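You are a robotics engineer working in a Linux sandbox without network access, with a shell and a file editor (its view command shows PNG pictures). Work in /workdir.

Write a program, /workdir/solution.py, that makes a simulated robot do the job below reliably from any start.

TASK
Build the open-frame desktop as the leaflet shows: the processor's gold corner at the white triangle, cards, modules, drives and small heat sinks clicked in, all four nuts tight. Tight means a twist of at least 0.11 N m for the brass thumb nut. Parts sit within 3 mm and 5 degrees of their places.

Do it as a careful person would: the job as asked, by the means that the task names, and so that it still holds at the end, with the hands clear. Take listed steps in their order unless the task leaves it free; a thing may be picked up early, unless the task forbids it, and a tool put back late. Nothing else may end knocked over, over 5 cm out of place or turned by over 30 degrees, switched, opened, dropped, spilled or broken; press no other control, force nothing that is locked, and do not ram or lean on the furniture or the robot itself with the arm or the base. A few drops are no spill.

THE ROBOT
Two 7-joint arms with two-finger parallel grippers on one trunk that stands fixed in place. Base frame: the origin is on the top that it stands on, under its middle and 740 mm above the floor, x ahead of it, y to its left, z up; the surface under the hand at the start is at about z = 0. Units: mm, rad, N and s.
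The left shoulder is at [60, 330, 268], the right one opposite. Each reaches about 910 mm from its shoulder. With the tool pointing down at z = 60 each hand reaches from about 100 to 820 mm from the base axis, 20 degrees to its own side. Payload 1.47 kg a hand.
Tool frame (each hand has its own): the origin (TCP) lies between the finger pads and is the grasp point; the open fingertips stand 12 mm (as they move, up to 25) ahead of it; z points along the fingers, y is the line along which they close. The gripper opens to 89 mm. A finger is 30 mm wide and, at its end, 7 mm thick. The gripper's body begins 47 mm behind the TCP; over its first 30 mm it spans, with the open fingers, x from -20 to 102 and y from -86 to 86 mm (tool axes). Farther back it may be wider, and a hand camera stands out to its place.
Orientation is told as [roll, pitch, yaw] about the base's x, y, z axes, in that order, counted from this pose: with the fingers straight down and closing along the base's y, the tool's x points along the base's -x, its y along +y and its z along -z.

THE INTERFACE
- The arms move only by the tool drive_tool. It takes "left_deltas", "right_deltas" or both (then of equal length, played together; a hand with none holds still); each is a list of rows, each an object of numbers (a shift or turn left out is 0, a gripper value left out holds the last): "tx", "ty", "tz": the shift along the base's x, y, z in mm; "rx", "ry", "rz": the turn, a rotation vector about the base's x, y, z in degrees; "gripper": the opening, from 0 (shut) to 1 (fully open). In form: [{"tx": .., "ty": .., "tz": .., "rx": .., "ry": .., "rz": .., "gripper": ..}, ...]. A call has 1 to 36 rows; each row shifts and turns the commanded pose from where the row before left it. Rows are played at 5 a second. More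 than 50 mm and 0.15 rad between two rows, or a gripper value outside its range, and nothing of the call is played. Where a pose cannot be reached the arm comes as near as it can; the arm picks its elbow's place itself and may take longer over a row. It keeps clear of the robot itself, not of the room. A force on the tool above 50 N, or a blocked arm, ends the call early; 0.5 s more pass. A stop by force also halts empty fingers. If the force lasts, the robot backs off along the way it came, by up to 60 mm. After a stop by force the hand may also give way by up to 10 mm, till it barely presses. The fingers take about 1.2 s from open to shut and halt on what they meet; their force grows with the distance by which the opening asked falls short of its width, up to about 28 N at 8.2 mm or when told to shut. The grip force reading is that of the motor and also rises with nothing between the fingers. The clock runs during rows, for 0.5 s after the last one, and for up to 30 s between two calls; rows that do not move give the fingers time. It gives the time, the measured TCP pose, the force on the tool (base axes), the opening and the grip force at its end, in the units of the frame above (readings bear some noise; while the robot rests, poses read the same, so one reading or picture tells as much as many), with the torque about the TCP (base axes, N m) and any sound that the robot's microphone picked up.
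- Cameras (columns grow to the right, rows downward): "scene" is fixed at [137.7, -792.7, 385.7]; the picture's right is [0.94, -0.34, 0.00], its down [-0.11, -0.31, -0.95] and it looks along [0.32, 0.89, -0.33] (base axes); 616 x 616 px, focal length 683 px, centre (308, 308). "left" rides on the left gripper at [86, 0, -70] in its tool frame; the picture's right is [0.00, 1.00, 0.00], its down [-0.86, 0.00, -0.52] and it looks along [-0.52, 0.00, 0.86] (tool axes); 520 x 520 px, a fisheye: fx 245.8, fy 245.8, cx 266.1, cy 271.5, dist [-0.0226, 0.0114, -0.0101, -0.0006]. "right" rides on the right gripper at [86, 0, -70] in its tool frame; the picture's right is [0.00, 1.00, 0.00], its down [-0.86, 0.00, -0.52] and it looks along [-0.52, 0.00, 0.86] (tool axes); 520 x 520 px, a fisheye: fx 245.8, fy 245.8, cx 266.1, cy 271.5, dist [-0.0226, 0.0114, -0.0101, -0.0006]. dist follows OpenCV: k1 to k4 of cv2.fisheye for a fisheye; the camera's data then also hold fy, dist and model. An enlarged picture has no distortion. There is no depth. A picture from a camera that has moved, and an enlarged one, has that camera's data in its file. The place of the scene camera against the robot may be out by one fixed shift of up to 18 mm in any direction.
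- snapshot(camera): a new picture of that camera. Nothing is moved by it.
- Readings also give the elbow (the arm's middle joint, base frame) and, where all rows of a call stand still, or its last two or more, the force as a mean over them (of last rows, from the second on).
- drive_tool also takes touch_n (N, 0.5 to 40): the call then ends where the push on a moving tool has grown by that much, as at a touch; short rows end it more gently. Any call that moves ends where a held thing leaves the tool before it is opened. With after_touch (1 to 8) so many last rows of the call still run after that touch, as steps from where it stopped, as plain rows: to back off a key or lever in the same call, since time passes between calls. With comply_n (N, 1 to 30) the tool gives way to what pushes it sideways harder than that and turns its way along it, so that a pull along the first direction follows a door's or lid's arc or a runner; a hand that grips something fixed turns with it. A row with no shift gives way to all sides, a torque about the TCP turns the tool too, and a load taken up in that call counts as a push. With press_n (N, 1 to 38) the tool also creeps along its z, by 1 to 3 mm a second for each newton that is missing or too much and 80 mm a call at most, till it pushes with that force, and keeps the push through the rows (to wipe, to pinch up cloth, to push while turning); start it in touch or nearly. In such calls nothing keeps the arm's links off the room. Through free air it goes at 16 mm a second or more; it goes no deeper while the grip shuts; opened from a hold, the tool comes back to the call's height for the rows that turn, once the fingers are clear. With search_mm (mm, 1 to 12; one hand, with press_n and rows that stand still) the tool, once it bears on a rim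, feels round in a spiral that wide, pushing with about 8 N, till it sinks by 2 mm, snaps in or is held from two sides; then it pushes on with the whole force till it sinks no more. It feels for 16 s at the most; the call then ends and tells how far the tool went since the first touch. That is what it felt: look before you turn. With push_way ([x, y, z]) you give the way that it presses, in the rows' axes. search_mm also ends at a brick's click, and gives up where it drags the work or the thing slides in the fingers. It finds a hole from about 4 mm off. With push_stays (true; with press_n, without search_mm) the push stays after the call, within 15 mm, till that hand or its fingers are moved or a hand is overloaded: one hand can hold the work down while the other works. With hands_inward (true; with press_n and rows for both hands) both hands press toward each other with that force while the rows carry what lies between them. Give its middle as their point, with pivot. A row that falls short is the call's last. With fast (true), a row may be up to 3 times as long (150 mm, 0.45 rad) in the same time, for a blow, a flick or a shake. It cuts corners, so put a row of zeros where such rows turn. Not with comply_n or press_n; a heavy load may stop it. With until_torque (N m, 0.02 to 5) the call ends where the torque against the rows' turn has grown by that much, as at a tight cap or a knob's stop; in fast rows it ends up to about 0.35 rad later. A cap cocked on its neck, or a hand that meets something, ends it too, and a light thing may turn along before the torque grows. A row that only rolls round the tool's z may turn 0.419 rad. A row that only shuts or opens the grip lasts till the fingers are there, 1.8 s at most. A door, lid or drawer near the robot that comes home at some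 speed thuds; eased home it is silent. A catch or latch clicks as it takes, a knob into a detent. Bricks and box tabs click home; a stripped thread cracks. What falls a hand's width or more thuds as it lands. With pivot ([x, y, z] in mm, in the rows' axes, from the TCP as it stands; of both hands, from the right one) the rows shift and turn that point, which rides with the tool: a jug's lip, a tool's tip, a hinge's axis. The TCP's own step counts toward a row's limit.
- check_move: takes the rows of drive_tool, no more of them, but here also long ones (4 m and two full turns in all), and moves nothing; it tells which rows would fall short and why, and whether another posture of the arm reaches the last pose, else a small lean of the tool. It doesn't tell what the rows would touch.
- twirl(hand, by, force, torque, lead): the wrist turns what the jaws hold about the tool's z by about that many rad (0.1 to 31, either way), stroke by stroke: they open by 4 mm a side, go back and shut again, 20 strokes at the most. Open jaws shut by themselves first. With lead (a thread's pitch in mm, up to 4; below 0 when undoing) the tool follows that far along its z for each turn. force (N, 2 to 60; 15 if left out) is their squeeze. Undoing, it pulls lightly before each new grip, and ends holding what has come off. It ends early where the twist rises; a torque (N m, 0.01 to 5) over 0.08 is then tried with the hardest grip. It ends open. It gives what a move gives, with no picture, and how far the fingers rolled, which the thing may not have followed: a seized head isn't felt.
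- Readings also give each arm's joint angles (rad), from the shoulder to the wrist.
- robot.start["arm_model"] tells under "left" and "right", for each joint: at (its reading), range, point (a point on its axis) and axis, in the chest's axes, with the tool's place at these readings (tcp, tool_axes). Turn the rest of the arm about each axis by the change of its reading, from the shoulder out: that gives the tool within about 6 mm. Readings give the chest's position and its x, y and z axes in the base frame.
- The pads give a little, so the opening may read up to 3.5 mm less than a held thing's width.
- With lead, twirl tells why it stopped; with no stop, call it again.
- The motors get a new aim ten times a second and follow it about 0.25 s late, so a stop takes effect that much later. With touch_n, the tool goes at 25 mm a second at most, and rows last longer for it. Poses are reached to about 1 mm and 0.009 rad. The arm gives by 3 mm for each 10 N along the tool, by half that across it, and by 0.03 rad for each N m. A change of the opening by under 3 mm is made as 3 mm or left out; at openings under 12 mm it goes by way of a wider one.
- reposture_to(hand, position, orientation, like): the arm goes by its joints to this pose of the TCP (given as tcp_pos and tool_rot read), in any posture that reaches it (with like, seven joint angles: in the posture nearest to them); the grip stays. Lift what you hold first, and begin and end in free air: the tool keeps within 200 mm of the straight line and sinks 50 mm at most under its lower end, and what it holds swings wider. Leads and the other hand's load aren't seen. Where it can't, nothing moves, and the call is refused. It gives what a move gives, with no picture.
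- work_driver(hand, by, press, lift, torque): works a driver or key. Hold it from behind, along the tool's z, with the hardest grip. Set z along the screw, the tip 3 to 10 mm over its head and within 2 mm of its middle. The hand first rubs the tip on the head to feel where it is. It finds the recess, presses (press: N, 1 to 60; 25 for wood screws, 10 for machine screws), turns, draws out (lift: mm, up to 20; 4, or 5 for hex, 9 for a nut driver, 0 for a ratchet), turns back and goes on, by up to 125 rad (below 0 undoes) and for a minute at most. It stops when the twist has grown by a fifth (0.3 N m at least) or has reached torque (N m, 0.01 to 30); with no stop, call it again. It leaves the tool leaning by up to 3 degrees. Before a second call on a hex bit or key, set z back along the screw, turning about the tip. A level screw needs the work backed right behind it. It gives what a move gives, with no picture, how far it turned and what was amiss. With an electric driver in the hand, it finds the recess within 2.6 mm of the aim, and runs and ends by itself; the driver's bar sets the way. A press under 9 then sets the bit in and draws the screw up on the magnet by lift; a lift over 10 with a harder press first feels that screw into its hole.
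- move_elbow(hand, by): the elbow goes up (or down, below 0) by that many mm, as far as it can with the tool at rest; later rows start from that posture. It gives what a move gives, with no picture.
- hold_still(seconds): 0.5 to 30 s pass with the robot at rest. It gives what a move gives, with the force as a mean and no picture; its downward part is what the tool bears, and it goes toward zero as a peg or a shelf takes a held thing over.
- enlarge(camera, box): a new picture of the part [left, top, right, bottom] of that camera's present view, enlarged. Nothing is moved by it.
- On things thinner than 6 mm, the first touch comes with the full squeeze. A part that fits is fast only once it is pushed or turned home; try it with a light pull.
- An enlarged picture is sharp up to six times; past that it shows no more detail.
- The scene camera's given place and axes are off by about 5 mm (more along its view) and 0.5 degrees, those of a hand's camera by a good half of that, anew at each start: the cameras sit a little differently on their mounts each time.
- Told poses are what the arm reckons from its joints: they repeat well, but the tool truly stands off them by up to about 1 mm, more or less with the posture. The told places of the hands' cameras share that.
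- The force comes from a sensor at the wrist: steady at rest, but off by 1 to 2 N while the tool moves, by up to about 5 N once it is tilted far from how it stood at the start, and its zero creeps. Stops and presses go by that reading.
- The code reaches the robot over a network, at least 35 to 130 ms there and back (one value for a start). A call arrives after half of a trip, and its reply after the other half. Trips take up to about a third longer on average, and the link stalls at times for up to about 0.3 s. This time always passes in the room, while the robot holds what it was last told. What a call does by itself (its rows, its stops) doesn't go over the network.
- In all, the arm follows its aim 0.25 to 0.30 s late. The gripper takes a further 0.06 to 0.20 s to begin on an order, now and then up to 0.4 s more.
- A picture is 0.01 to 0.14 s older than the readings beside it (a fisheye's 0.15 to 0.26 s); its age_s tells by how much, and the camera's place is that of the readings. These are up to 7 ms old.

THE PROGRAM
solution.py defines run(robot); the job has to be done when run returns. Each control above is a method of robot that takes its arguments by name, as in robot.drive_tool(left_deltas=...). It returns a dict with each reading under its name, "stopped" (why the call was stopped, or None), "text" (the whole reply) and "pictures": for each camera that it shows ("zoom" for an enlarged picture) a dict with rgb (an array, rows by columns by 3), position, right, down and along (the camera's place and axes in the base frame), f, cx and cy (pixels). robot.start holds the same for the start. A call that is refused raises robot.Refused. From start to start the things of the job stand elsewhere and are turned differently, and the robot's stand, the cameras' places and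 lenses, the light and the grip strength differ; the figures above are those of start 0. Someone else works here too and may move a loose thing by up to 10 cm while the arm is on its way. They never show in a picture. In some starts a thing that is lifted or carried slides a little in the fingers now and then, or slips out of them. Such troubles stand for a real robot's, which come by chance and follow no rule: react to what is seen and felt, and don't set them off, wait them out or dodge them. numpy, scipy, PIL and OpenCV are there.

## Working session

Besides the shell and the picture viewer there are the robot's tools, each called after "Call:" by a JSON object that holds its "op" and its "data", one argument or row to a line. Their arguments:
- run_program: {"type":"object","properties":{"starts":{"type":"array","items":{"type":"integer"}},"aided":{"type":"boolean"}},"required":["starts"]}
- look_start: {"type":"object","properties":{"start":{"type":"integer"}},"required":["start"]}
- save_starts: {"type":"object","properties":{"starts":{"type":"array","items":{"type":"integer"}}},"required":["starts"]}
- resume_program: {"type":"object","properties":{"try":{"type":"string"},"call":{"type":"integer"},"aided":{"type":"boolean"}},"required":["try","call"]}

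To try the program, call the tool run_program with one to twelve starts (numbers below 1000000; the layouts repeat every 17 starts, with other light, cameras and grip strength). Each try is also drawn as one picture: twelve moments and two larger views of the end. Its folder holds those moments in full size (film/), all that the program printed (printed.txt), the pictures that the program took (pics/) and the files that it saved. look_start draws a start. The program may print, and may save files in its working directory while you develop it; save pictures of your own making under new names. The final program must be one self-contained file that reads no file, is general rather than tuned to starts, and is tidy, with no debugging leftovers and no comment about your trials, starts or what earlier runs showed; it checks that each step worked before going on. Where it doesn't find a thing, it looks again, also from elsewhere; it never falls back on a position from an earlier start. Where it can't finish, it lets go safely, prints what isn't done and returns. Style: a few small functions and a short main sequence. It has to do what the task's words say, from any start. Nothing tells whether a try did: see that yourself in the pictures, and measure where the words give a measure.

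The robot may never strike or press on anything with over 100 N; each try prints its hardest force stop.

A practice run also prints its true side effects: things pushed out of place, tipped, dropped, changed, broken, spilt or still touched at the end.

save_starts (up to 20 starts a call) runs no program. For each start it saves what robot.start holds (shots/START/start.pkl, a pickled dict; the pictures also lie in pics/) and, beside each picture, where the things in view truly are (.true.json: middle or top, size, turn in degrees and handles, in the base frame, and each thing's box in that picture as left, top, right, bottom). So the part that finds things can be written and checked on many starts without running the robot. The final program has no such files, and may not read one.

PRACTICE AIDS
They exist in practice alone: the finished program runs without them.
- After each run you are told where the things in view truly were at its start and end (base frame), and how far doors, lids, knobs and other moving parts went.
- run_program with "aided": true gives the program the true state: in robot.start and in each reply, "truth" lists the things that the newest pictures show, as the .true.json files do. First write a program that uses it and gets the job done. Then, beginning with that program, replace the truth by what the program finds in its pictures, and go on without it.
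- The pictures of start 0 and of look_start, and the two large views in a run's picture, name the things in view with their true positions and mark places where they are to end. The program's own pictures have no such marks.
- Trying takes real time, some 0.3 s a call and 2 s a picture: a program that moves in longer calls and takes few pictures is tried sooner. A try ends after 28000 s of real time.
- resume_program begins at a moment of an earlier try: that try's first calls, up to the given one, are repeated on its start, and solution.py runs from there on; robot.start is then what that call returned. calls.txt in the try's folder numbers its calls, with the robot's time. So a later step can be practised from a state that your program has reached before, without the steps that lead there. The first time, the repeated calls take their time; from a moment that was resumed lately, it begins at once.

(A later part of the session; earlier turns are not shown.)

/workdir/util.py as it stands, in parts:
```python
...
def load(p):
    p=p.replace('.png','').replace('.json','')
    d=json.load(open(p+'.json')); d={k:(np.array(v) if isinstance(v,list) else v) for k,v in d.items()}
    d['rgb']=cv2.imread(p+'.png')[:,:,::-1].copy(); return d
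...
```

```bash
cd /workdir; cat src/d_arm.py src/e_robot.py
```

```text
# ---------------------------------------------------------------- the arms

OPEN = 89.0
TOOL_DOWN = pose(turn=np.pi * Y)
# The right arm's links when it stands straight up, from its foot: the joint that carries each, and its box.
LINKS = [(0, (0, 0, 0, 0, -50, 270, 50)), (0, (-20, 20, -20, 20, -35, -30, 44)), (1, (-15, 15, -15, 85, 253, 283, 38)),
         (2, (-20, 20, 85, 95, 243, 392, 28)), (2, (-10, 10, -10, 85, 355, 390, 32)), (3, (0, 0, 0, 10, 400, 520, 44)),
         (3, (25, 70, -85, 45, 540, 578, 32)), (4, (-40, 45, -85, -80, 575, 665, 32)),
         (4, (-37, -13, -80, 12, 645, 665, 32)), (4, (-25, -25, 0, 0, 660, 770, 44)),
         (5, (-43, -7, -65, -50, 815, 922, 24)), (6, (-110, -13, -35, 33, 892, 915, 30)),
         (6, (-101, -101, 0, 0, 895, 985, 41)), (6, (-70, -70, 0, 0, 930, 940, 40))]
PALM = [(-5, 5, -33, 33, -100, -67, 20), (-7, 7, -22, 22, -125, -110, 30), (-58, -28, -18, 18, -131, -84),
        (0, 0, -20, 20, -165, -160, 38), (74, 102, -13, 13, -100, -62), (35, 80, -4, 4, -130, -90)]
TRUNK = [(0, 0, 0, 0, 0, 80, 48), (-110, 35, -15, 15, 110, 135, 15), (-70, -70, 0, 0, 100, 700, 30)]


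def fingertip(gap):
    """How far the fingertips stand ahead of the TCP."""
    return np.sqrt(55 ** 2 - (gap / 2 - 9) ** 2) - 30


def finger_rows(gap):
    y, tip = gap / 2, fingertip(gap)
    rows = [(-15, 15, y, y + 7, tip - 40, tip), (-9, 9, y + 7, y + 14, tip - 45, tip - 11),
            (-15, 15, min(y + 3, 14), y + 18, -60, tip - 54), (-15, 15, y + 3, y + 18, tip - 54, tip - 40),
            (-10, 10, y + 14, y + 33, tip - 72, tip - 50), (-8, 8, y + 25, y + 52 - gap / 9, -95, tip - 62)]
    return [(x0, x1, side * y0, side * y1, z0, z1) for x0, x1, y0, y1, z0, z1 in rows for side in (1, -1)]


def hand_boxes(gap):
    return Boxes.of(finger_rows(gap) + PALM)


@lru_cache(maxsize=8)
def hand_shape(gap):
    """The parts of the hand that its own camera sees."""
    return Shape([box("dark", *row) for row in finger_rows(gap)[:10] + [(-28, 28, -55, 55, -130, -45)]])


def downward(position, yaw):
    return pose(position, np.multiply.outer(yaw, Z)) @ TOOL_DOWN


class Kinematics:
    """One arm's joints and links, for stacks of joint angles."""

    def __init__(self, start, side):
        model = start["arm_model"][side]
        chest = pose_of_axes(start["chest position"], *start["chest axes"])
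        self.limits = np.array(model["range"]).T
        self.points, self.axes = placed(chest, np.array(model["point"])), turned(chest, unit(np.array(model["axis"])))
        self.zero, self.tcp = np.array(model["at"]), chest @ pose_of_axes(model["tcp"], *model["tool_axes"])
        self.foot = self.points[0] * [1, 1, 0]
        self.carriers = [joint for joint, _ in LINKS]
        self.links = Boxes.of(row for _, row in LINKS)
        self.links.poses[:, 1, 3] *= self.axes[0, 2].round()
        self.links = self.links.at(pose(self.foot))
        self.links.poses = inv(self.frames(np.zeros(7))[self.carriers]) @ self.links.poses

    def frames(self, joints):
        """How the foot and each of the seven links have moved."""
        moves = pose(turn=(joints - self.zero)[..., None] * self.axes)
        moves[..., :3, 3] = self.points - np.einsum("...nij,nj->...ni", moves[..., :3, :3], self.points)
        frames = [np.broadcast_to(np.eye(4), moves.shape[:-3] + (4, 4))]
        for joint in range(7):
            frames.append(frames[-1] @ moves[..., joint, :, :])
        return np.stack(frames, -3)

    def tool(self, joints):
        return self.frames(joints)[..., 7, :, :] @ self.tcp

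    def link_boxes(self, joints):
        return Boxes(self.frames(joints)[..., self.carriers, :, :] @ self.links.poses, self.links.half, self.links.radius)

    def solve(self, tools, joints, swivel=None, rounds=25):
        """Joint angles for the tool poses, from a first guess, and whether they reach them."""
        joints = np.array(np.broadcast_to(joints, tools.shape[:-2] + (7,)))
        weights = np.r_[np.full(3, 1 / 300), 1, 1, 1]
        for turn in range(rounds + 1):
            frames = self.frames(joints)
            tool = frames[..., 7, :, :] @ self.tcp
            error = step_between(tool, tools) * weights
            if turn == rounds:
                break
            axes = np.einsum("...nij,nj->...ni", frames[..., :7, :3, :3], self.axes)
            points = np.einsum("...nij,nj->...ni", frames[..., :7, :3, :3], self.points) + frames[..., :7, :3, 3]
            rates = np.concatenate([np.cross(axes, tool[..., None, :3, 3] - points), axes], -1) * weights
            inverse = rates @ inv(np.swapaxes(rates, -1, -2) @ rates + 2e-4 * np.eye(6))
            wish = np.zeros_like(joints)
            if swivel is not None and turn < rounds - 4:
                wish[..., 2] = 0.7 * (swivel - joints[..., 2])
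            step = wish + (inverse @ (error[..., None] - np.swapaxes(rates, -1, -2) @ wish[..., None]))[..., 0]
            joints = joints + step / np.maximum(1, np.abs(step[..., :6]).max(-1, keepdims=True) / 0.5)
            joints[..., :6] = np.clip(joints[..., :6], self.limits[0, :6] + 0.06, self.limits[1, :6] - 0.06)
        if swivel is not None:
            joints[..., 6] = (joints[..., 6] + np.pi) % (2 * np.pi) - np.pi
        inside = (np.abs(joints[..., 6]) < self.limits[1, 6] - 0.1) & (joints[..., 3] > 0.4)
        return joints, inside & (np.abs(error).max(-1) < 1e-3)

    def guess(self, tools, swivel, twist):
        """A first guess of the joint angles, with the elbow up."""
        wrist = backed(tools, 240)[..., :3, 3] - self.foot
        bearing = np.arctan2(wrist[..., 1], wrist[..., 0]) * self.axes[0, 2]
        joints = np.tile([0, 0, swivel, 1.9, twist, 1.2, 0], bearing.shape + (1,))
        joints[..., 0] = bearing - swivel
        joints[..., 6] = turn_of(inv(self.tool(joints)) @ tools)[..., 2] * (self.axes[6] @ self.tcp[:3, 2]).round()
        return joints
POSTURES = [(0, 0), (0.6, 0), (-0.6, 0), (0, 1.5), (0, -1.5), (1.1, 0), (-1.1, 0)]  # elbow swivel, wrist twist
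NO_BOXES = Boxes.of([])


class Arm(Kinematics):
    """One arm: its readings, its hand camera and its moves."""

    def __init__(self, robot, side, bench):
        super().__init__(robot.start, side)
        self.robot, self.side, self.bench = robot, side, bench
        self.lens = View(robot.start["pictures"][side]).lens
        self.mount = np.eye(4)  # the camera's true pose in its told one
        self.load = NO_BOXES  # what the hand carries, in its axes
        self.other = None
        self.read(robot.start)
        self.aim = self.here

    def read(self, reply):
        self.reply = reply
        self.joints, self.gap = np.array(reply[self.side + "_joint angles"]), reply[self.side + "_finger_gap"]
        turn = Rotation.from_euler("xyz", reply[self.side + "_tool_rot"]).as_rotvec()
        self.here = pose(reply[self.side + "_tcp_pos"], turn) @ TOOL_DOWN
        self.force = np.array(reply[self.side + "_contact_force"])

    def call(self, control, **arguments):
        try:
            reply = getattr(self.robot, control)(**arguments)
        except self.robot.Refused as refusal:
            raise Trouble(f"{control} was refused: {refusal}") from None
        self.read(reply)
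        self.other.read(reply)
        if reply["stopped"]:
            self.aim = self.here
        return reply

    def boxes(self):
        return self.link_boxes(self.joints) + (hand_boxes(self.gap) + self.load).at(self.here)

    def room_for(self, joints, hand, scene):
        """The clearance of the arm, and of a hand on it, from the scene and from the arm itself."""
        links, hand = self.link_boxes(joints), hand.at(self.tool(joints))
        upper, fore = links[:5], links[10:]
        return np.minimum.reduce([links[2:].clearance(scene) - 8, hand.clearance(scene),
                                  (hand + fore).clearance(upper) - 8, hand.clearance(links[5:10]) - 8])

    def postures(self, tools, hand, scene, margin):
        """For each tool pose the first posture that reaches it with room to spare, and whether there is one."""
        joints, found = np.zeros((len(tools), 7)), np.zeros(len(tools), bool)
        for swivel, twist in POSTURES:
            left = np.flatnonzero(~found)
            if len(left):
                joints[left], reached = self.solve(tools[left], self.guess(tools[left], swivel, twist), swivel)
                left = left[reached]
            if len(left):
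                found[left] = self.room_for(joints[left], hand, scene) >= margin
        return joints, found

    def route(self, goal, scene):
        """Postures by way of which the arm gets to the goal without touching anything."""
        hand = hand_boxes(self.gap) + self.load
        ends = np.array([self.joints, goal])
        margin = min(20, self.room_for(ends, hand, scene).min() - 1.5)

        def free(a, b):
            steps = np.linspace(a, b, 2 + int(np.abs(b - a).max() / 0.04))
            return self.room_for(steps, hand, scene).min() >= margin

        def detours(end, spread):
            shifts = np.array([(0, 0, 0), (0, 0, 50), (0, 0, 110), (0, 0, 190)] * 3, float)
            shifts[4:] += RNG.normal(0, spread, (8, 3))
            vias, reached = self.solve(pose(shifts) @ self.tool(end), end, rounds=10)
            return [end] + [via for via in vias[1:][reached[1:]] if free(end, via)]

        if free(*ends):
            return [goal]
        for spread in (40, 80, 120, 120):
            pairs = itertools.product(detours(ends[0], spread), detours(ends[1], spread))
            for a, b in sorted(pairs, key=lambda vias: np.abs(np.diff([ends[0], *vias, goal], axis=0)).sum())[1:50]:
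                if free(a, b):
                    return [via for via in (a, b) if np.abs(via - ends).max(1).min() > 1e-6] + [goal]
        raise Trouble(f"no free way for the {self.side} arm")

    def travel(self, goal, scene):
        if np.abs(goal - self.joints).max() < 0.004:
            return
        for joints in self.route(goal, scene):
            tool = self.tool(joints)
            turn = Rotation.from_matrix((tool @ inv(TOOL_DOWN))[:3, :3]).as_euler("xyz")
            reply = self.call("reposture_to", hand=self.side, position=tool[:3, 3].tolist(),
                              orientation=turn.tolist(), like=joints.tolist())
            if reply["stopped"]:
                raise Trouble(reply["stopped"])
            self.aim = tool

    def drive(self, rows, **options):
        return self.call("drive_tool", **{self.side + "_deltas": rows}, **options)

    def slide(self, goal, speed=150, **options):
        """Takes the tool along a straight line."""
        step = step_between(self.aim, goal)
        count = int(np.clip(np.ceil(max(np.linalg.norm(step[:3]) * 5 / speed, np.linalg.norm(step[3:]) / 0.12)), 1, 36))
        row = dict(zip(("tx", "ty", "tz", "rx", "ry", "rz"), (np.r_[step[:3], step[3:] / DEG] / count).tolist()))
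        self.aim = goal
        return self.drive([row] * count, **options)

    def open_to(self, gap):
        return self.drive([{"gripper": float(np.clip(gap / OPEN, 0, 1))}])

    def look_at(self, points):
        """An enlarged picture that holds the points."""
        pixels = pixels_of(self.lens, placed(inv(self.here @ CAMERA_IN_TOOL @ self.mount), points))
        middle, half = (pixels.max(0) + pixels.min(0)) / 2, np.clip(np.ptp(pixels, axis=0).max() / 2, 42, 170)
        box = np.r_[middle - half, middle + half].clip(20, 500)
        return View(self.robot.enlarge(camera=self.side, box=box.tolist())["pictures"]["zoom"], self.mount)

    def settle(self):
        self.call("hold_still", seconds=0.5)

    def viewpoint(self, target, distance, scene, unlike=(), heading=None):
        """A posture from which the camera sees the target from above, if possible from a new side."""
        count = 160
        lean, bearing = 40 * DEG * RNG.random(count), 2 * np.pi * RNG.random(count)
        sights = pose(turn=lean[:, None] * np.c_[np.cos(bearing), np.sin(bearing), np.zeros(count)])
        yaw = 2 * np.pi * RNG.random(count) if heading is None else heading + RNG.normal(0, 0.2, count)
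        cameras = pose(target) @ sights @ backed(downward(np.zeros(3), yaw), distance) @ pose(turn=np.pi / 2 * Z)
        tools = cameras @ pose(turn=-16 * DEG * X) @ inv(CAMERA_IN_TOOL)
        joints, found = self.postures(tools, hand_boxes(self.gap) + self.load, scene, 20)
        ray = Boxes.of([(0, 0, 0, 0, 60, distance - 70, 12)]).at(cameras)
        found &= np.minimum(ray.clearance(scene), ray.clearance(self.link_boxes(joints)) - 15) > 0
        cost = 2 * lean + 0.3 * np.abs(joints - self.joints).max(1) + np.abs(joints[:, 2]) / 2
        for view in unlike:
            cost += 4 * np.maximum(0, 0.55 - np.arccos(unit(target - view.camera[:3, 3]) @ cameras[:, :3, 2].T * 0.9999))
        if not found.any():
            raise Trouble(f"the {self.side} camera has no view of {np.round(target)}")
        return joints[np.argmin(np.where(found, cost, np.inf))]
```

```bash
cd /workdir; cat src/f_models.py src/g_parts.py
```

```text
# ---------------------------------------------------------------- the things of the job
# The frame's x points to the drive bays and its y to the ports. A part's origin is the middle of what goes into its seat.

#<FRAME
BOARD = 20
SOCKET = np.array([-3, 25])
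# Colour, middle, size and height above the board.
SLOTS = {"memory 1": ("black", -66, 25, 7, 138.5, 7), "memory 2": ("black", 60, 25, 7, 138.5, 7),
         "graphics": ("blue", -118, 35, 7.1, 89.6, 10), "network": ("white", -162, 35, 7.1, 39.6, 10),
         "power": ("white", 56, -88, 15.6, 56.6, 10), "flash": ("black", -78, -88, 6.8, 25.5, 6.5),
         "coin": ("black", -142, -88, 8.7, 25.5, 10), "chipset": ("grey", -4, -88, 27.8, 27.8, 2.5),
         "regulator": ("grey", -3, 80, 49.8, 9.8, 2.3)}
BAYS = {"orange": (131, -30), "teal": (131, 15), "purple": (131, 60)}
FRAME = ([box("white", -175, 175, -130, 130, 0, 10), block("green", -48, 0, 244, 244, BOARD - 1.6, BOARD),
          block("black", *SOCKET, 43, 43, BOARD, BOARD + 3.8), block("gold", *SOCKET, 32.1, 32.1, BOARD, BOARD + 4),
          box("black", 92, 170, -46, 76, 10, 12), box("metal", -168, -104, 103, 111, BOARD, BOARD + 11.5)]
         + [block(colour, x, y, x_size, y_size, BOARD, BOARD + top) for colour, x, y, x_size, y_size, top in SLOTS.values()]
         + [block("black", x, y, 76.5, 16, 12, 38.4) for x, y in BAYS.values()]
         + [box("metal", x0, x1, 104, 124, BOARD, BOARD + top) for x0, x1, top in
            ((-78, -61, 28), (-56, -40, 16), (-34, -4, 12), (2, 20, 30), (27, 42, 16))]
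         + [block("black", x, y, size, size, BOARD, BOARD + 0.5) for x, y, size in
            ((-134, 60, 8), (-134, 30, 10), (-110, -85, 14), (-42, -65, 8), (-42, -105, 10))])
#>
#<LEAFLET
LEAFLET = [prism("white", [(0, 0), (P(262), P(150)), (0, P(150))], P(-212), P(212), 1)]
#>
#<PARTS_RACK
PARTS_RACK = ([box("grey", P(-58.05), P(179.05), P(-29.32), P(108.77), 0, 8), block("grey", 0, 0, 22, 22, 8, 18), block("grey", P(55.37), P(70.92), P(9.55), P(54.17), 8, P(17.01)),
               block("grey", P(10.55), P(74.78), P(12.99), P(22.38), 8, P(27.45)), block("grey", P(-34.31), P(75.77), P(4.5), P(24.46), 8, P(18.03))]
              + [block("grey", P(131.77), P(-3.91) + k * 45, P(76.92), P(12.9), 8, P(28.82)) for k in range(3)]
              + [block("grey", P(130.8) + x * P(33.09), P(-4.02) + k * 45, P(8.26), P(13.13), 8, P(30.67)) for k in range(3) for x in (-1, 1)])
#>
#<CARD_RACK
CARD_RACK = ([box("grey", P(-119.39), P(68.06), P(-83.54), P(83.54), 0, 8), block("grey", P(-54.87), P(-9.91), P(5.11), P(90.35), 8, P(17.08)), block("grey", P(-101.47), P(-11.93), P(4.96), P(40.71), 8, P(17.29)),
              block("grey", P(-100.02), P(53.48), P(13.7), P(11.66), 8, P(19.27)), block("grey", P(-101.45), P(-37.82), P(4.93), P(7.82), 8, P(45.51)),
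              block("grey", P(-57.32), P(-63.45), P(-0.04), P(0.21), 8, P(45.73)), block("grey", P(-36.19), P(-63.62), P(0.02), P(0.14), 8, P(45))]
             + [block("grey", x, 0, P(2.41), P(138.67), 8, P(12.46)) for x in (0, 44)]
             + [block("grey", x, y * P(61.88), P(13.02), P(7.71), 8, P(35.38)) for x in (0, 44) for y in (-1, 1)])
#>
#<PROCESSOR
PROCESSOR = [block("green", 0, 0, P(37.3), P(37.3), 0, 1.6), block("grey", 0, 0, P(30.6), P(30.6), 1.6, 4.9),
             prism("gold", [(P(-14.4), P(-14.4)), (0, P(-14.4)), (P(-14.4), 0)], 4.9, 5)]
#>
#<CHIPSET_SINK
CHIPSET_SINK = ([block("black", 0, 0, 34, 34, 0, 2), block("brass", 0, 0, 34, 34, 2, 13.9)]
                + [block("metal", x, y, 3, 3, 13.9, 14) for x, y in itertools.product(np.linspace(-15.5, 15.5, 7), repeat=2)])
#>
#<REGULATOR_SINK
REGULATOR_SINK = [block("dark", 0, 0, 56, 16, 0, 5.3)] + [block("dark", x, 0, 3, 16, 5.3, 22) for x in np.linspace(-26.5, 26.5, 11)]
#>
#<COOLER
STUDS = list(itertools.product((-25, 25), repeat=2))
COOLER = ([block("grey", 0, 0, 60, 60, 0, 4.5), block("metal", 0, 0, 60, 39.3, 4.5, 25.9), block("metal", 0, 0, 39.3, 60, 4.5, 25.9)]
          + [block("grey", x, y, 3, 3, 25.9, 26) for x, y in itertools.product(np.linspace(-28.5, 28.5, 12), repeat=2)
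             if min(abs(x), abs(y)) < 20] + [rod("black", x, y, 2.3, 4.5, 4.6) for x, y in STUDS])
#>
#<FAN
FAN = ([block("dark", 0, 0, 60, 60, 0, 15), rod("metal", 0, 0, 28.5, 15, 15.05), rod("white", 0, 0, 12.3, 15, 15.1)]
       + [rod("black", x, y, 2.3, 15, 15.1) for x, y in STUDS])
#>
#<NUT
NUT = [rod("brass", 0, 0, P(9), 0, P(11)), rod("black", 0, 0, P(2.2), 11, 11.1)]
#>
#<MEMORY
MEMORY = [block("black", 0, 0, 1.4, 133, 0, 8), block("red", 0, 0, P(6.5), P(132), 8, P(36))]
#>
#<POWER
POWER = ([block("white", 0, 0, P(10), P(51), 0, P(12)), block("yellow", 0, 0, 1.6, P(51.8), 12, P(41.8))]
         + [block("dark", 0, y * 17, P(12.6), P(10.5), P(28.3), P(39.5)) for y in (-1, 0, 1)]
         + [rod("metal", y * 17, P(20), P(3.8), -6.5, 6.5, 0) for y in (-1, 0, 1)])
#>
#<FLASH
FLASH = [block("black", 0, 0, 1.4, 20, 0, 8), block("blue", 0, 0, P(6.2), P(22.8), 8, P(44))]
#>
#<COIN
COIN = [rod("grey", 0, 10, 10, -1.6, 1.6, 0)]
#>
#<NETWORK
BRACKET = [box("metal", -2.7, 15.2, 82, 83, 10, 72), box("metal", -2.7, 15.2, 83, 92.5, 71, 72)]
NETWORK = BRACKET + [block("gold", 0, 0, 1.7, 32, 1.2, 5.4), block("green", 0, 0, 1.6, 33.8, 0, 10),
                     box("green", -0.8, 0.8, -30, 82, 10, 62), box("black", 0.8, 9.8, 0, 24, 24, 48),
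                     box("grey", 0.8, 14, 60.5, 82, 18, 34), box("grey", 0.8, 14, 60.5, 82, 40, 56)]
GRAPHICS = BRACKET + [block("gold", 0, 0, 1.7, 82, 1.2, 5.4), block("black", 0, 0, 1.6, 83.8, 0, 10),
                      box("black", -0.8, 0.8, -66, 82, 10, 62), box("dark", 0.8, 14.6, -62, 70, 12.3, 59.7),
                      box("grey", 0.8, 8, -62, 70, 59.7, 60), rod("metal", 2, 36, 22.3, 14.6, 14.7, 0),
                      rod("dark", 2, 36, 9.8, 14.6, 14.8, 0)]
#>
#<DRIVE
DRIVE = [block("dark", 0, 0, P(69.5), P(10), 0, P(90)), block("metal", 0, 0, P(58), 10.2, P(22), P(83))]
#>


def drive(colour):
    return DRIVE + [block(colour, 0, 0, 69, 11.5, 90, 106)]
class Thing:
    """Something on the table. It may rest on, or be held by, a base that it moves with."""

    def __init__(self, name, solids, body=NO_BOXES):
        self.name, self.shape, self.body = name, Shape(solids), bounds(solids) + body
        self.base = self.local = None

    def put(self, place, base=None):
        self.base, self.local = base, place if base is None else inv(base.place) @ place

    @property
    def place(self):
        return self.local if self.base is None else self.base.place @ self.local

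    @property
    def middle(self):
        return placed(self.place, self.shape.middle)

    def outline(self, margin=0.0):
        """The corners of a box round the thing."""
        return placed(self.place, np.array(list(itertools.product(*zip(self.shape.low - margin, self.shape.high + margin)))))


UPRIGHT = [np.eye(4)]
ON_EITHER_FACE = [pose(turn=side * np.pi / 2 * Y) for side in (1, -1)]
ON_ITS_SIDE = [pose(turn=np.pi / 2 * X)]


class Part(Thing):
    """A thing to be built in.

    seat is its place on the frame, where it fits in so many turns about the upright; home is its rack and its place there.
    pinches are boxes whose opposite faces the fingers may grip: the axis across them, then x0, x1, y0, y1, z0, z1.
    """

    def __init__(self, name, solids, seat, turns, pinches, lying=(), home=None):
        super().__init__(name, solids)
        self.seats = pose(seat) @ pose(turn=np.arange(turns)[:, None] * 2 * np.pi / turns * Z)
        self.pinches, self.lying, self.home = pinches, list(lying), home
        self.grips = None


def slot(name, height=BOARD):
    return (*SLOTS[name][1:3], height)


def across_both(half, z0, z1):
    return [(axis, -half, half, -half, half, z0, z1) for axis in (0, 1)]


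def leaflet_steps(parts_rack, card_rack):
    """The parts, step by step as the leaflet has them."""
    return [
        [Part("processor", PROCESSOR, (*SOCKET, BOARD + 4), 1, across_both(15.5, 1.6, 5), home=(parts_rack, (0, 0, 18)))],
        [Part("chipset heat sink", CHIPSET_SINK, slot("chipset", BOARD + 2.5), 4, across_both(17, 0, 14)),
         Part("regulator heat sink", REGULATOR_SINK, slot("regulator", BOARD + 2.3), 2,
              [(axis, -28, 28, -8, 8, 0, 22) for axis in (0, 1)], ON_ITS_SIDE)],
        [Part("processor cooler", COOLER, (*SOCKET, BOARD + 9), 4, across_both(30, 0, 26))],
        [Part("cooler fan", FAN, (*SOCKET, BOARD + 35), 4, across_both(30, 0, 15))],
        [Part("thumb nut", NUT, (*(SOCKET + stud), BOARD + 50), 12, across_both(9, 0, 11)) for stud in STUDS],
        [Part("memory stick", MEMORY, slot(name), 2, [(0, -3.5, 3.5, -66, 66, 8, 36)], ON_EITHER_FACE[:1], (card_rack, (x, 0, 8)))
         for name, x in (("memory 2", 44), ("memory 1", 0))],
        [Part("power module", POWER, slot("power"), 2, [(0, -6.5, 6.5, -22, 22, 16, 39.5), (1, -0.8, 0.8, -26, 26, 12, 42),
                                                        (1, -5, 5, -25.5, 25.5, 0, 12), (2, -5, 5, -26, 26, 0, 42)],
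              ON_EITHER_FACE[:1], (parts_rack, (54, 73, 8))),
         Part("flash module", FLASH, slot("flash"), 2, [(axis, -3.5, 3.5, -11.5, 11.5, 8, 44) for axis in (0, 1)],
              ON_EITHER_FACE[:1], (parts_rack, (9, 75, 8))),
         Part("coin cell", COIN, slot("coin"), 2, [(axis, -1.6, 1.6, -10, 10, 0, 20) for axis in (0, 1)],
              ON_EITHER_FACE[:1], (parts_rack, (-35, 74, 8)))],
        [Part("network card", NETWORK, slot("network"), 1,
              [(0, -0.8, 0.8, -30, 60, 10, 62), (0, -0.8, 9.8, 0, 24, 24, 48), (1, 0.8, 9.8, 0, 24, 24, 48), (2, 0.8, 9.8, 0, 24, 24, 48),
               (2, -0.8, 0.8, 20, 80, 10, 62), (2, -0.8, 0.8, -15, 15, 0, 62), (1, -0.8, 0.8, -17, 17, 0, 10), (2, 0.8, 14, 60.5, 82, 18, 56)],
              ON_EITHER_FACE, (card_rack, (-102, -12, 8))),
         Part("graphics card", GRAPHICS, slot("graphics"), 1,
              [(0, -0.8, 14.6, -62, 70, 12, 60), (2, -0.8, 0.8, -40, 40, 0, 62), (2, 0.8, 14.6, -62, 70, 12.3, 60), (2, -0.8, 0.8, 44, 80, 10, 62)],
              ON_EITHER_FACE, (card_rack, (-56, -10, 8)))],
        [Part(colour + " disk drive", drive(colour), (*BAYS[colour], 12), 2, [(1, -35, 35, -6, 6, 60, 106), (0, -35, 35, -5, 5, 20, 106)],
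              ON_ITS_SIDE, (parts_rack, (132, y, 8))) for colour, y in (("orange", 41), ("teal", 86), ("purple", -4))]]
```

```bash
cd /workdir; cat dev.py util.py exp.py t3.py
```

```text
"""dev helpers: parametrised models (P(..) marks in models.txt), overlay, joint refinement"""
import re,pickle,copy,numpy as np,cv2,scipy.sparse as sp,scipy.sparse.linalg as spl
import core as C
from core import pose,inv,placed,turned,nudged,unit,DEG,X,Y,Z,View,Shape,step_between
from util import *
SRC='/workdir/src/f_models.py'
PAT=re.compile(r'P\((-?[\d.]+)\)')
def section(name):
    t=open(SRC).read(); m=re.search(r'#<'+name+r'\n(.*?)#>\n',t,re.S); return t,m
def solids(name,vals=None):
    t,m=section(name); s=m.group(1)
    v0=[float(x) for x in PAT.findall(s)]; it=iter(v0 if vals is None else vals)
    g=dict(vars(C)); exec(PAT.sub(lambda k:'(%r)'%float(next(it)),s),g); return g[name],np.array(v0)
def shape(name): return Shape(solids(name)[0])
def store(name,vals):
    t,m=section(name); it=iter(vals); s=PAT.sub(lambda k:'P(%g)'%(round(next(it),2)+0),m.group(1))
    open(SRC,'w').write(t[:m.start(1)]+s+t[m.end(1):])
def ends_of(sol): return np.concatenate([np.stack(p,1) for _,(l,h) in sol for p in ((l,np.roll(l,1,0)),(h,np.roll(h,1,0)),(l,h))])
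def overlay(v,things,k=1,g=.7,col=(255,0,255)):
    im=cv2.resize(gam(v.rgb,g),None,fx=k,fy=k,interpolation=cv2.INTER_CUBIC)
    for s,T in things:
        p=placed(T,s.edges[0]); p=p[v.sees(p,things)]
        for u in v.pixels(p): 
            u=np.rint((u+.5)*k-.5).astype(int); im[u[1],u[0]]=col
    return im
def hand(rec,gap=88.8): return (Shape([C.box('black',*r[:6]) for r in C.finger_rows(gap)[:4]]),rec[3])
def data(s): return pickle.load(open(f'/workdir/data/s{s}.pkl','rb'))
def refine(name,groups,rounds=(1,.5,.3,.2,.15),psig=1.5,slip=(.3,.001),limit=1500,verbose=True,write=True):
    """groups: dicts with pose, views, spread (6), optional others, mount_spread; poses/mounts are updated in place"""
    sol,v0=solids(name); v=v0.copy(); n=len(v)
    for g in groups: g['state']=np.zeros(12+6*len(g['views'])); g['p0']=g['pose'].copy(); g['m0']=g['views'][0].mount.copy(); g['t0']=[w.told.copy() for w in g['views']]
    sl=np.repeat(slip,3)
    for grain in rounds:
        sol,_=solids(name,v); S=Shape(sol); E=ends_of(sol); dE=np.array([(ends_of(solids(name,v+.01*np.eye(n)[i])[0])-E)*100 for i in range(n)]).reshape(n,-1,2,3)
        blocks=[]
        for g in groups:
            R=[];TR=[]; ms=g.get('mount_spread',np.zeros(6))
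            for k,w in enumerate(g['views']):
                t=C.trace(w,S,g['pose'],g.get('others',[]),grain,limit)
                if t is None: continue
                q=placed(inv(g['pose']),t.points); d=E[:,1]-E[:,0]; L=(d*d).sum(1)+1e-9
                f=((q@d.T-(E[:,0]*d).sum(1))/L).clip(0,1); dist=(q*q).sum(1)[:,None]-2*q@E[:,0].T+(E[:,0]**2).sum(1)-2*f*(q@d.T-(E[:,0]*d).sum(1))+f*f*L
                e=dist.argmin(1); f=f[np.arange(len(q)),e]
                local=placed(inv(w.camera),t.points)
                s=np.stack([C.pixels_of(w.lens,local+.01*a)-C.pixels_of(w.lens,local) for a in np.eye(3)],1); s=100*(s*t.across[:,None]).sum(2)
                o=turned(w.camera,s); oc=-np.c_[s,np.cross(local,s)]
                r=np.zeros((len(q),n+len(g['state'])))
                r[:,:n]=np.einsum('nij,ij->in',dE[:,e,0]*(1-f)[:,None]+dE[:,e,1]*f[:,None],o@g['pose'][:3,:3])*psig
                r[:,n:n+6]=np.c_[o,np.cross(t.points-g['pose'][:3,3],o)]*g['spread']; r[:,n+6:n+12]=oc*ms; r[:,n+12+6*k:n+18+6*k]=oc*sl
                R.append(r.astype(np.float32)); TR.append(t)
            if R: blocks.append((g,np.vstack(R),*(np.concatenate([getattr(t,k) for t in TR]) for k in('weights','places','strengths')),np.zeros(len(g['state']))))
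        dv=np.zeros(n)
        for width in (4,3,2,1.5,1.2,1,1,1):
            A=np.eye(n); b=-(v-v0)/psig; keep=[]; sup=[]
            for g,R,W,Pl,St,ch in blocks:
                pull=St*np.exp(-((Pl-(R@np.r_[dv,ch])[:,None])/width)**2/2); ps=pull.sum(1); tr=W*ps/(ps+.25)*.3; aim=(pull*Pl).sum(1)/(ps+1e-9)
                H=(R.T*tr)@R; r=R.T@(tr*aim); Hi=np.linalg.inv(H[n:,n:]+np.eye(len(ch))); rg=r[n:]-g['state']
                A+=H[:n,:n]-H[:n,n:]@Hi@H[n:,:n]; b+=r[:n]-H[:n,n:]@Hi@rg; keep.append((Hi,rg,H[n:,:n])); sup.append(W@np.minimum(1,1.6*ps)/W.sum())
            dv=np.linalg.solve(A,b)
            for (g,R,W,Pl,St,ch),(Hi,rg,Hc) in zip(blocks,keep): ch[:]=Hi@(rg-Hc@dv)
        v=v+dv*psig
        for g,R,W,Pl,St,ch in blocks:
            g['state']+=ch; s=g['state']; g['pose']=nudged(g['p0'],s[:6]*g['spread'])
            if 'mount_spread' in g: g['views'][0].mount[:]=g['m0']@nudged(np.eye(4),s[6:12]*g['mount_spread'])
            for w,t0,x in zip(g['views'],g['t0'],s[12:].reshape(-1,6)): w.told=t0@nudged(np.eye(4),x*sl)
        if verbose: print(name,'grain',grain,'support %.2f'%np.mean(sup),'max change %.2f'%np.abs(dv*psig).max())
    if write: store(name,v)
    return v,np.sqrt(np.diag(np.linalg.inv(A)))*psig
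def mounts(): return pickle.load(open('/workdir/mounts.pkl','rb'))
def closeups(s,name,M=None,D=None):
    M=M or mounts(); D=D or data(s); out=[]
    for k,recs in D['close'].items():
        if k[0]==name: out.append((D['truth'][k],[View(r[1],M[s,r[0]].copy(),riders=[hand(r)]) for r in recs]))
    return out
def run6(name):
    M=mounts(); out=[]
    for p in pickle.load(open('/workdir/runs/006_start0/log.pkl','rb'))[name]:
        out.append(View(p,M[0,'left' if name in('network card','graphics card','memory stick') else 'right'].copy()))
    return out
def cam(v): c=v.camera; return dict(v.lens,cx=v.lens['cx']-.5,cy=v.lens['cy']-.5,rgb=v.rgb,position=c[:3,3],right=c[:3,0],down=c[:3,1],along=c[:3,2])
def rect(v,T,axes,at,x0,x1,y0,y1,s,step=10,g=.6): return grid(gam(plane(cam(v),T,axes,at,x0,x1,y0,y1,s)[0],g),x0,x1,y0,y1,s,step)
import json,glob,numpy as np,cv2
def load(p):
    p=p.replace('.png','').replace('.json','')
    d=json.load(open(p+'.json')); d={k:(np.array(v) if isinstance(v,list) else v) for k,v in d.items()}
    d['rgb']=cv2.imread(p+'.png')[:,:,::-1].copy(); return d
def save(p,im): cv2.imwrite(p,np.ascontiguousarray(im[:,:,::-1]) if im.ndim==3 else im)
def project(c,P):
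    P=np.asarray(P,float); R=np.array([c['right'],c['down'],c['along']]); q=(P-c['position'])@R.T
    if c.get('model')=='fisheye':
        r=np.hypot(q[...,0],q[...,1]); th=np.arctan2(r,q[...,2]); k=c['dist']
        td=th*(1+k[0]*th**2+k[1]*th**4+k[2]*th**6+k[3]*th**8); s=td/np.maximum(r,1e-9)
        return np.stack([c['cx']+c['f']*s*q[...,0],c['cy']+c['fy']*s*q[...,1]],-1)
    z=np.where(q[...,2]>1e-6,q[...,2],1e-6)
    return np.stack([c['cx']+c['f']*q[...,0]/z,c['cy']+c['f']*q[...,1]/z],-1)
def tile(ims,n):
    h=max(i.shape[0] for i in ims); w=max(i.shape[1] for i in ims)
    o=np.zeros((h*((len(ims)+n-1)//n),w*n,3),np.uint8)
    for k,i in enumerate(ims):
        if i.ndim==2: i=np.dstack([i]*3)
        o[k//n*h:k//n*h+i.shape[0],k%n*w:k%n*w+i.shape[1]]=i
    return o
def grid(im,x0,x1,y0,y1,s,step,flip=True):
    im=im.copy()
    for x in range(int(np.ceil(x0/step))*step,int(x1),step):
        u=int(round((x-x0)*s)); im[::5,u]=(255,0,0); cv2.putText(im,str(x),(u+1,10),0,.38,(255,255,0))
    for y in range(int(np.floor(y0/step)+1)*step,int(y1)+1,step):
        v=min(int(round((y1-y)*s)),len(im)-1); im[v,::5]=(255,0,0); cv2.putText(im,str(y),(0,v-1),0,.38,(255,255,0))
    return im
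def plane(c,T,axes,at,x0,x1,y0,y1,s):
    V,U=np.meshgrid(np.arange(y1,y0,-1/s),np.arange(x0,x1,1/s),indexing='ij'); P=np.full(U.shape+(3,),float(at)); P[...,axes[0]]=U; P[...,axes[1]]=V
    P=P@T[:3,:3].T+T[:3,3]; uv=project(c,P).astype(np.float32)
    return cv2.remap(c['rgb'],uv[...,0],uv[...,1],cv2.INTER_CUBIC),uv,P
def gam(im,g=.6): return (255*(im/255)**g).astype(np.uint8)
def draw_boxes(im,c,B,col=(255,0,0),k=1):
    import itertools
    S=np.array(list(itertools.product((-1,1),repeat=3))); g=np.random.default_rng(0).normal(size=(150,3)); g/=np.linalg.norm(g,axis=1)[:,None]
    for T,h,r in zip(B.poses,B.half,B.radius):
        P=((S*h)@T[:3,:3].T+T[:3,3])[:,None]+g*r
        if ((P-c['position'])@c['along']).min()<30: continue
        uv=project(c,P.reshape(-1,3))*k
        cv2.polylines(im,[cv2.convexHull(uv.astype(np.int32))],True,col,1)
import pickle,time
def run(robot):
    t0=time.time()
    L,R=Arm(robot,'left',None),Arm(robot,'right',None); L.other,R.other=R,L
    v=View(robot.start['pictures']['left'])
    xs,ys=np.meshgrid(np.arange(350,680,5.),np.arange(420,800,1.),indexing='ij'); c=v.colours_at(np.stack([xs,ys,0*xs],-1))+5
    prof=np.percentile(np.log(c[...,2]/c[...,0]),70,axis=0); wall=ys[0,np.argmax(prof[:-6]-prof[6:])]+3
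    room=Boxes.of([(-400,900,wall-8,wall+300,0,1200),(680,900,-900,900,0,1200),(520,900,-900,900,0,270),(150,900,-900,900,-200,115),(-200,900,-900,900,-200,30)]+TRUNK)
    D=dict(wall=wall,survey=[],cal=[],close={},truth={})
    def note(tr):
        for t in tr: D['truth'][(t['name'],tuple(t['centre']))]=t
    note(robot.start['truth'])
    def park(a):
        a.travel(np.array([0 if a is L else -0.5,-1,0,2.5,0,1.64,a.joints[6]]),room+a.other.boxes())
    def shot(a,target,dist,half,**k):
        sc=room+a.other.boxes()
        q=a.viewpoint(np.array(target,float)+[0,0,0],dist,room[np.r_[0,1,5,6,7]]+Boxes.of([(560,900,-900,900,0,100),(620,900,-900,900,0,200)])+a.other.boxes(),**k)
        a.travel(q,sc); a.settle(); dq=np.abs(a.joints-q).max()
        pts=np.array(target)+half*np.array([[1,0,0],[-1,0,0],[0,1,0],[0,-1,0],[.7,.7,0],[.7,-.7,0],[-.7,.7,0],[-.7,-.7,0]])
        pixels = pixels_of(a.lens, placed(inv(a.here @ CAMERA_IN_TOOL), pts))
        middle, h = (pixels.max(0) + pixels.min(0)) / 2, np.clip(np.ptp(pixels, axis=0).max() / 2, 42, 170)
        r=robot.enlarge(camera=a.side, box=np.r_[middle - h, middle + h].clip(20, 500).tolist()); note(r['truth'])
        w=View(r['pictures']['zoom']); return w,(a.side,r['pictures']['zoom'],a.joints.copy(),a.here.copy())
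    fr=[t for t in robot.start['truth'] if t['name']=='computer frame'][0]; F=pose([*fr['centre'][:2],20],fr['yaw']*DEG*Z); mid=placed(F,np.array([-45.,0,0]))
    for a in (L,R):
        park(a.other)
        tg=[(480,wall-110),(270,wall-110),(450,wall-330),(200,130)] if a is L else [(450,30),(480,-250),(300,-300),(170,-170),(250,-30)]
        for t in tg:
            try: D['survey'].append(shot(a,[*t,0],400,175)[1])
            except Trouble as e: print(t,e)
        b=np.arctan2(*(mid-a.foot)[1::-1])
        for h in (50,135,225,310):
            try: D['cal'].append(shot(a,mid,280,135,heading=b+h*DEG)[1])
            except Trouble as e: print('cal',e)
        for k,t in list(D['truth'].items()):
            if t['name']=='computer frame' or 'orange' in t['name'] or 'teal' in t['name'] or (t['centre'][1]>100)!=(a is L): continue
            seen=[]
            for i in range(2):
                try:
                    w,rec=shot(a,t['centre'],270,max(t['size'])*.6+15,unlike=seen); seen.append(w); D['close'].setdefault(k,[]).append(rec)
                except Trouble as e: print(k,e)
    pickle.dump(D,open('log.pkl','wb')); print('real',time.time()-t0)
from dev import *
import time,sys
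UP=[np.eye(4)]; SX=[pose(turn=s*np.pi/2*Y) for s in (1,-1)]
SPEC={'processor':('PROCESSOR',UP,0,(18,18)),'chipset heat sink':('CHIPSET_SINK',UP,0,(0,0)),'regulator heat sink':('REGULATOR_SINK',UP+[pose(turn=np.pi/2*X)],0,(0,0)),
'processor cooler':('COOLER',UP,0,(0,0)),'cooler fan':('FAN',UP,0,(0,0)),'power module':('POWER',UP+SX[:1],.25,(0,9)),'flash module':('FLASH',UP,0,(8,8)),
'network card':('NETWORK',UP+SX,.25,(-2,9)),'graphics card':('GRAPHICS',UP+SX,.25,(-2,9)),'memory stick':('MEMORY',UP,0,(8,8)),'purple disk drive':('DRIVE',UP,0,(8,8))}
M=mounts(); names=[n for n in SPEC if any(a in n for a in sys.argv[1:])]; out={n:[] for n in names}; S={n:shape(SPEC[n][0]) for n in names}
for s in range(17):
    D=data(s)
    for n in names:
        for t,V in closeups(s,n,M,D)[:1]:
            t0=time.time(); _,rests,lean,fl=SPEC[n]
            r=C.hunt(S[n],rests,V,t['centre'],25,lean=lean,floors=fl); T,q=r[0]
            out[n].append(dict(s=s,pose=T,views=V,q=q,t=t,alt=[x[1] for x in r[1:]],dt=time.time()-t0))
for n in names:
    print(n,'dt %.1f'%np.mean([g['dt'] for g in out[n]]),' '.join('%d:%.2f/%.1f'%(g['s'],g['q'],np.linalg.norm(placed(g['pose'],S[n].middle)-g['t']['centre'])) for g in out[n]))
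    pickle.dump(out[n],open(f'G_{SPEC[n][0]}.pkl','wb'))
```

View /workdir/start0/pics/000_scene.png

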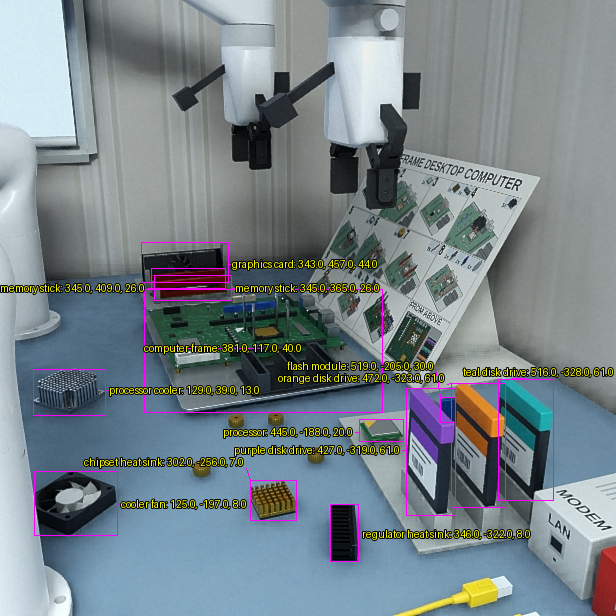

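```bash
cd /workdir; ls v | head -100; python3 - <<'E'
import pickle
for s in range(17):
    D=pickle.load(open(f'data/s{s}.pkl','rb'))
    print(s,'wall',D['wall'],' | '.join('%s %d,%d,%d%s'%(''.join(w[:3] for w in t['name'].split()[:2]),*t['centre'],' t%d'%t['tilt'] if t.get('tilt',0)>3 else '') for t in D['truth'].values() if t['name'] in('computer frame','processor','chipset heat sink','regulator heat sink','processor cooler','cooler fan','power module','network card','graphics card') or 'nut' in t['name']))
E
```

```text
NETWORK.png
PROCESSOR.png
a.png
b.png
c.png
0 wall 589.0 comfra 381,117,40 | pro 445,-188,20 | procoo 129,39,13 | coofan 125,-197,8 | netcar 368,556,11 t97 | gracar 343,457,44 | powmod 561,-247,11 t96 | chihea 302,-256,7 | reghea 346,-322,8 t90
1 wall 692.0 comfra 380,247,40 | pro 441,-79,20 | procoo 247,-5,13 | coofan 91,-208,8 | netcar 381,667,8 t90 | gracar 478,550,8 t90 | powmod 515,-130,29 | chihea 285,-138,7 | reghea 234,-248,8 t90
2 wall 581.0 comfra 375,140,40 | pro 449,-175,20 | procoo 323,-92,13 | coofan 309,-223,8 | netcar 256,507,44 | gracar 353,459,11 t93 | powmod 525,-222,29 | chihea 117,-242,7 | reghea 367,-346,8 t90
3 wall 541.0 comfra 380,85,40 | pro 448,-238,20 | procoo 298,-209,13 | coofan 112,38,8 | netcar 439,491,12 t92 | gracar 343,407,44 | powmod 527,-278,29 | chihea 179,-300,7 | reghea 349,-314,8 t90
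4 wall 586.0 comfra 386,118,40 | pro 417,-183,20 | procoo 136,41,13 | coofan 172,-99,8 | netcar 299,528,8 t81 | gracar 515,454,8 t90 | powmod 483,-243,29 | chihea 143,-206,7 | reghea 217,-319,11 | brathu 314,-86,6
5 wall 685.0 comfra 296,230,40 | pro 447,-81,20 | procoo 336,-149,13 | coofan 133,-199,8 | netcar 470,630,44 | gracar 454,583,44 | powmod 576,-150,10 t91 | chihea 249,-253,7 | reghea 369,-252,8 t90
6 wall 590.0 comfra 366,136,40 | pro 448,-164,20 | procoo 268,-330,13 | coofan 332,-161,8 | netcar 353,560,11 t96 | gracar 388,491,27 t73 | powmod 512,-227,29 | chihea 146,-203,7 | reghea 342,-321,8 t90
7 wall 594.0 comfra 328,122,40 | pro 365,-185,20 | procoo 268,-265,13 | coofan 48,-107,8 | netcar 267,553,12 t86 | gracar 406,443,11 t87 | powmod 550,-180,7 t90 | chihea 122,-262,7 | reghea 240,-344,8 t90
8 wall 706.0 comfra 376,218,40 | pro 505,-57,20 | procoo 128,-163,13 | coofan 136,76,8 | netcar 138,582,13 t92 | gracar 239,561,44 | powmod 563,-125,29 | chihea 397,-201,7 | reghea 268,-181,8 t90 | brathu 127,-10,6
9 wall 592.0 comfra 329,121,40 | pro 430,-145,20 | procoo 114,-135,13 | coofan 239,-125,8 | netcar 386,515,19 t93 | gracar 383,450,44 | powmod 589,-184,7 t90 | chihea 251,-304,7 | reghea 316,-333,8 t90
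10 wall 539.0 comfra 299,92,40 | pro 426,-243,20 | procoo 338,-158,13 | coofan 470,-130,8 | netcar 428,446,44 | gracar 412,398,44 | powmod 499,-294,29 | chihea 186,-388,7 | reghea 309,-336,11
11 wall 641.0 comfra 304,192,40 | pro 462,-116,20 | procoo 96,-193,13 | coofan 288,-96,8 | netcar 354,571,13 t90 | gracar 261,520,44 | powmod 508,-192,29 | chihea 136,-268,7 | reghea 323,-267,11
12 wall 590.0 comfra 292,115,40 | pro 437,-163,20 | procoo 598,-244,13 | coofan 292,-227,8 | netcar 527,490,8 t90 | gracar 252,418,44 | powmod 503,-223,29 | chihea 146,-277,7 | reghea 364,-256,11 | pro 436,-163,20 | powmod 503,-222,29
13 wall 591.0 comfra 310,138,40 | pro 451,-178,20 | procoo 176,-115,13 | coofan 330,-200,8 | netcar 393,555,11 t95 | gracar 343,457,44 | powmod 579,-197,9 t97 | chihea 152,-294,7 | reghea 217,-319,8 t90
14 wall 537.0 comfra 338,96,40 | pro 380,-195,20 | procoo 107,20,13 | coofan 157,-201,8 | netcar 367,457,12 t86 | gracar 274,408,44 | powmod 540,-201,7 t90 | chihea 191,-323,7 | reghea 287,-362,8 t90
15 wall 587.0 comfra 370,135,40 | pro 483,-163,20 | procoo 317,-106,13 | coofan 171,-306,8 | netcar 398,512,40 t10 | gracar 463,465,11 t92 | powmod 548,-224,29 | chihea 277,-308,7 | reghea 354,-294,8 t90
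16 wall 593.0 comfra 386,144,40 | pro 445,-160,20 | procoo 313,-99,13 | coofan 317,-205,8 | netcar 362,547,8 t81 | gracar 526,479,8 t90 | powmod 513,-218,29 | chihea 213,-175,7 | reghea 271,-341,8 t90
```

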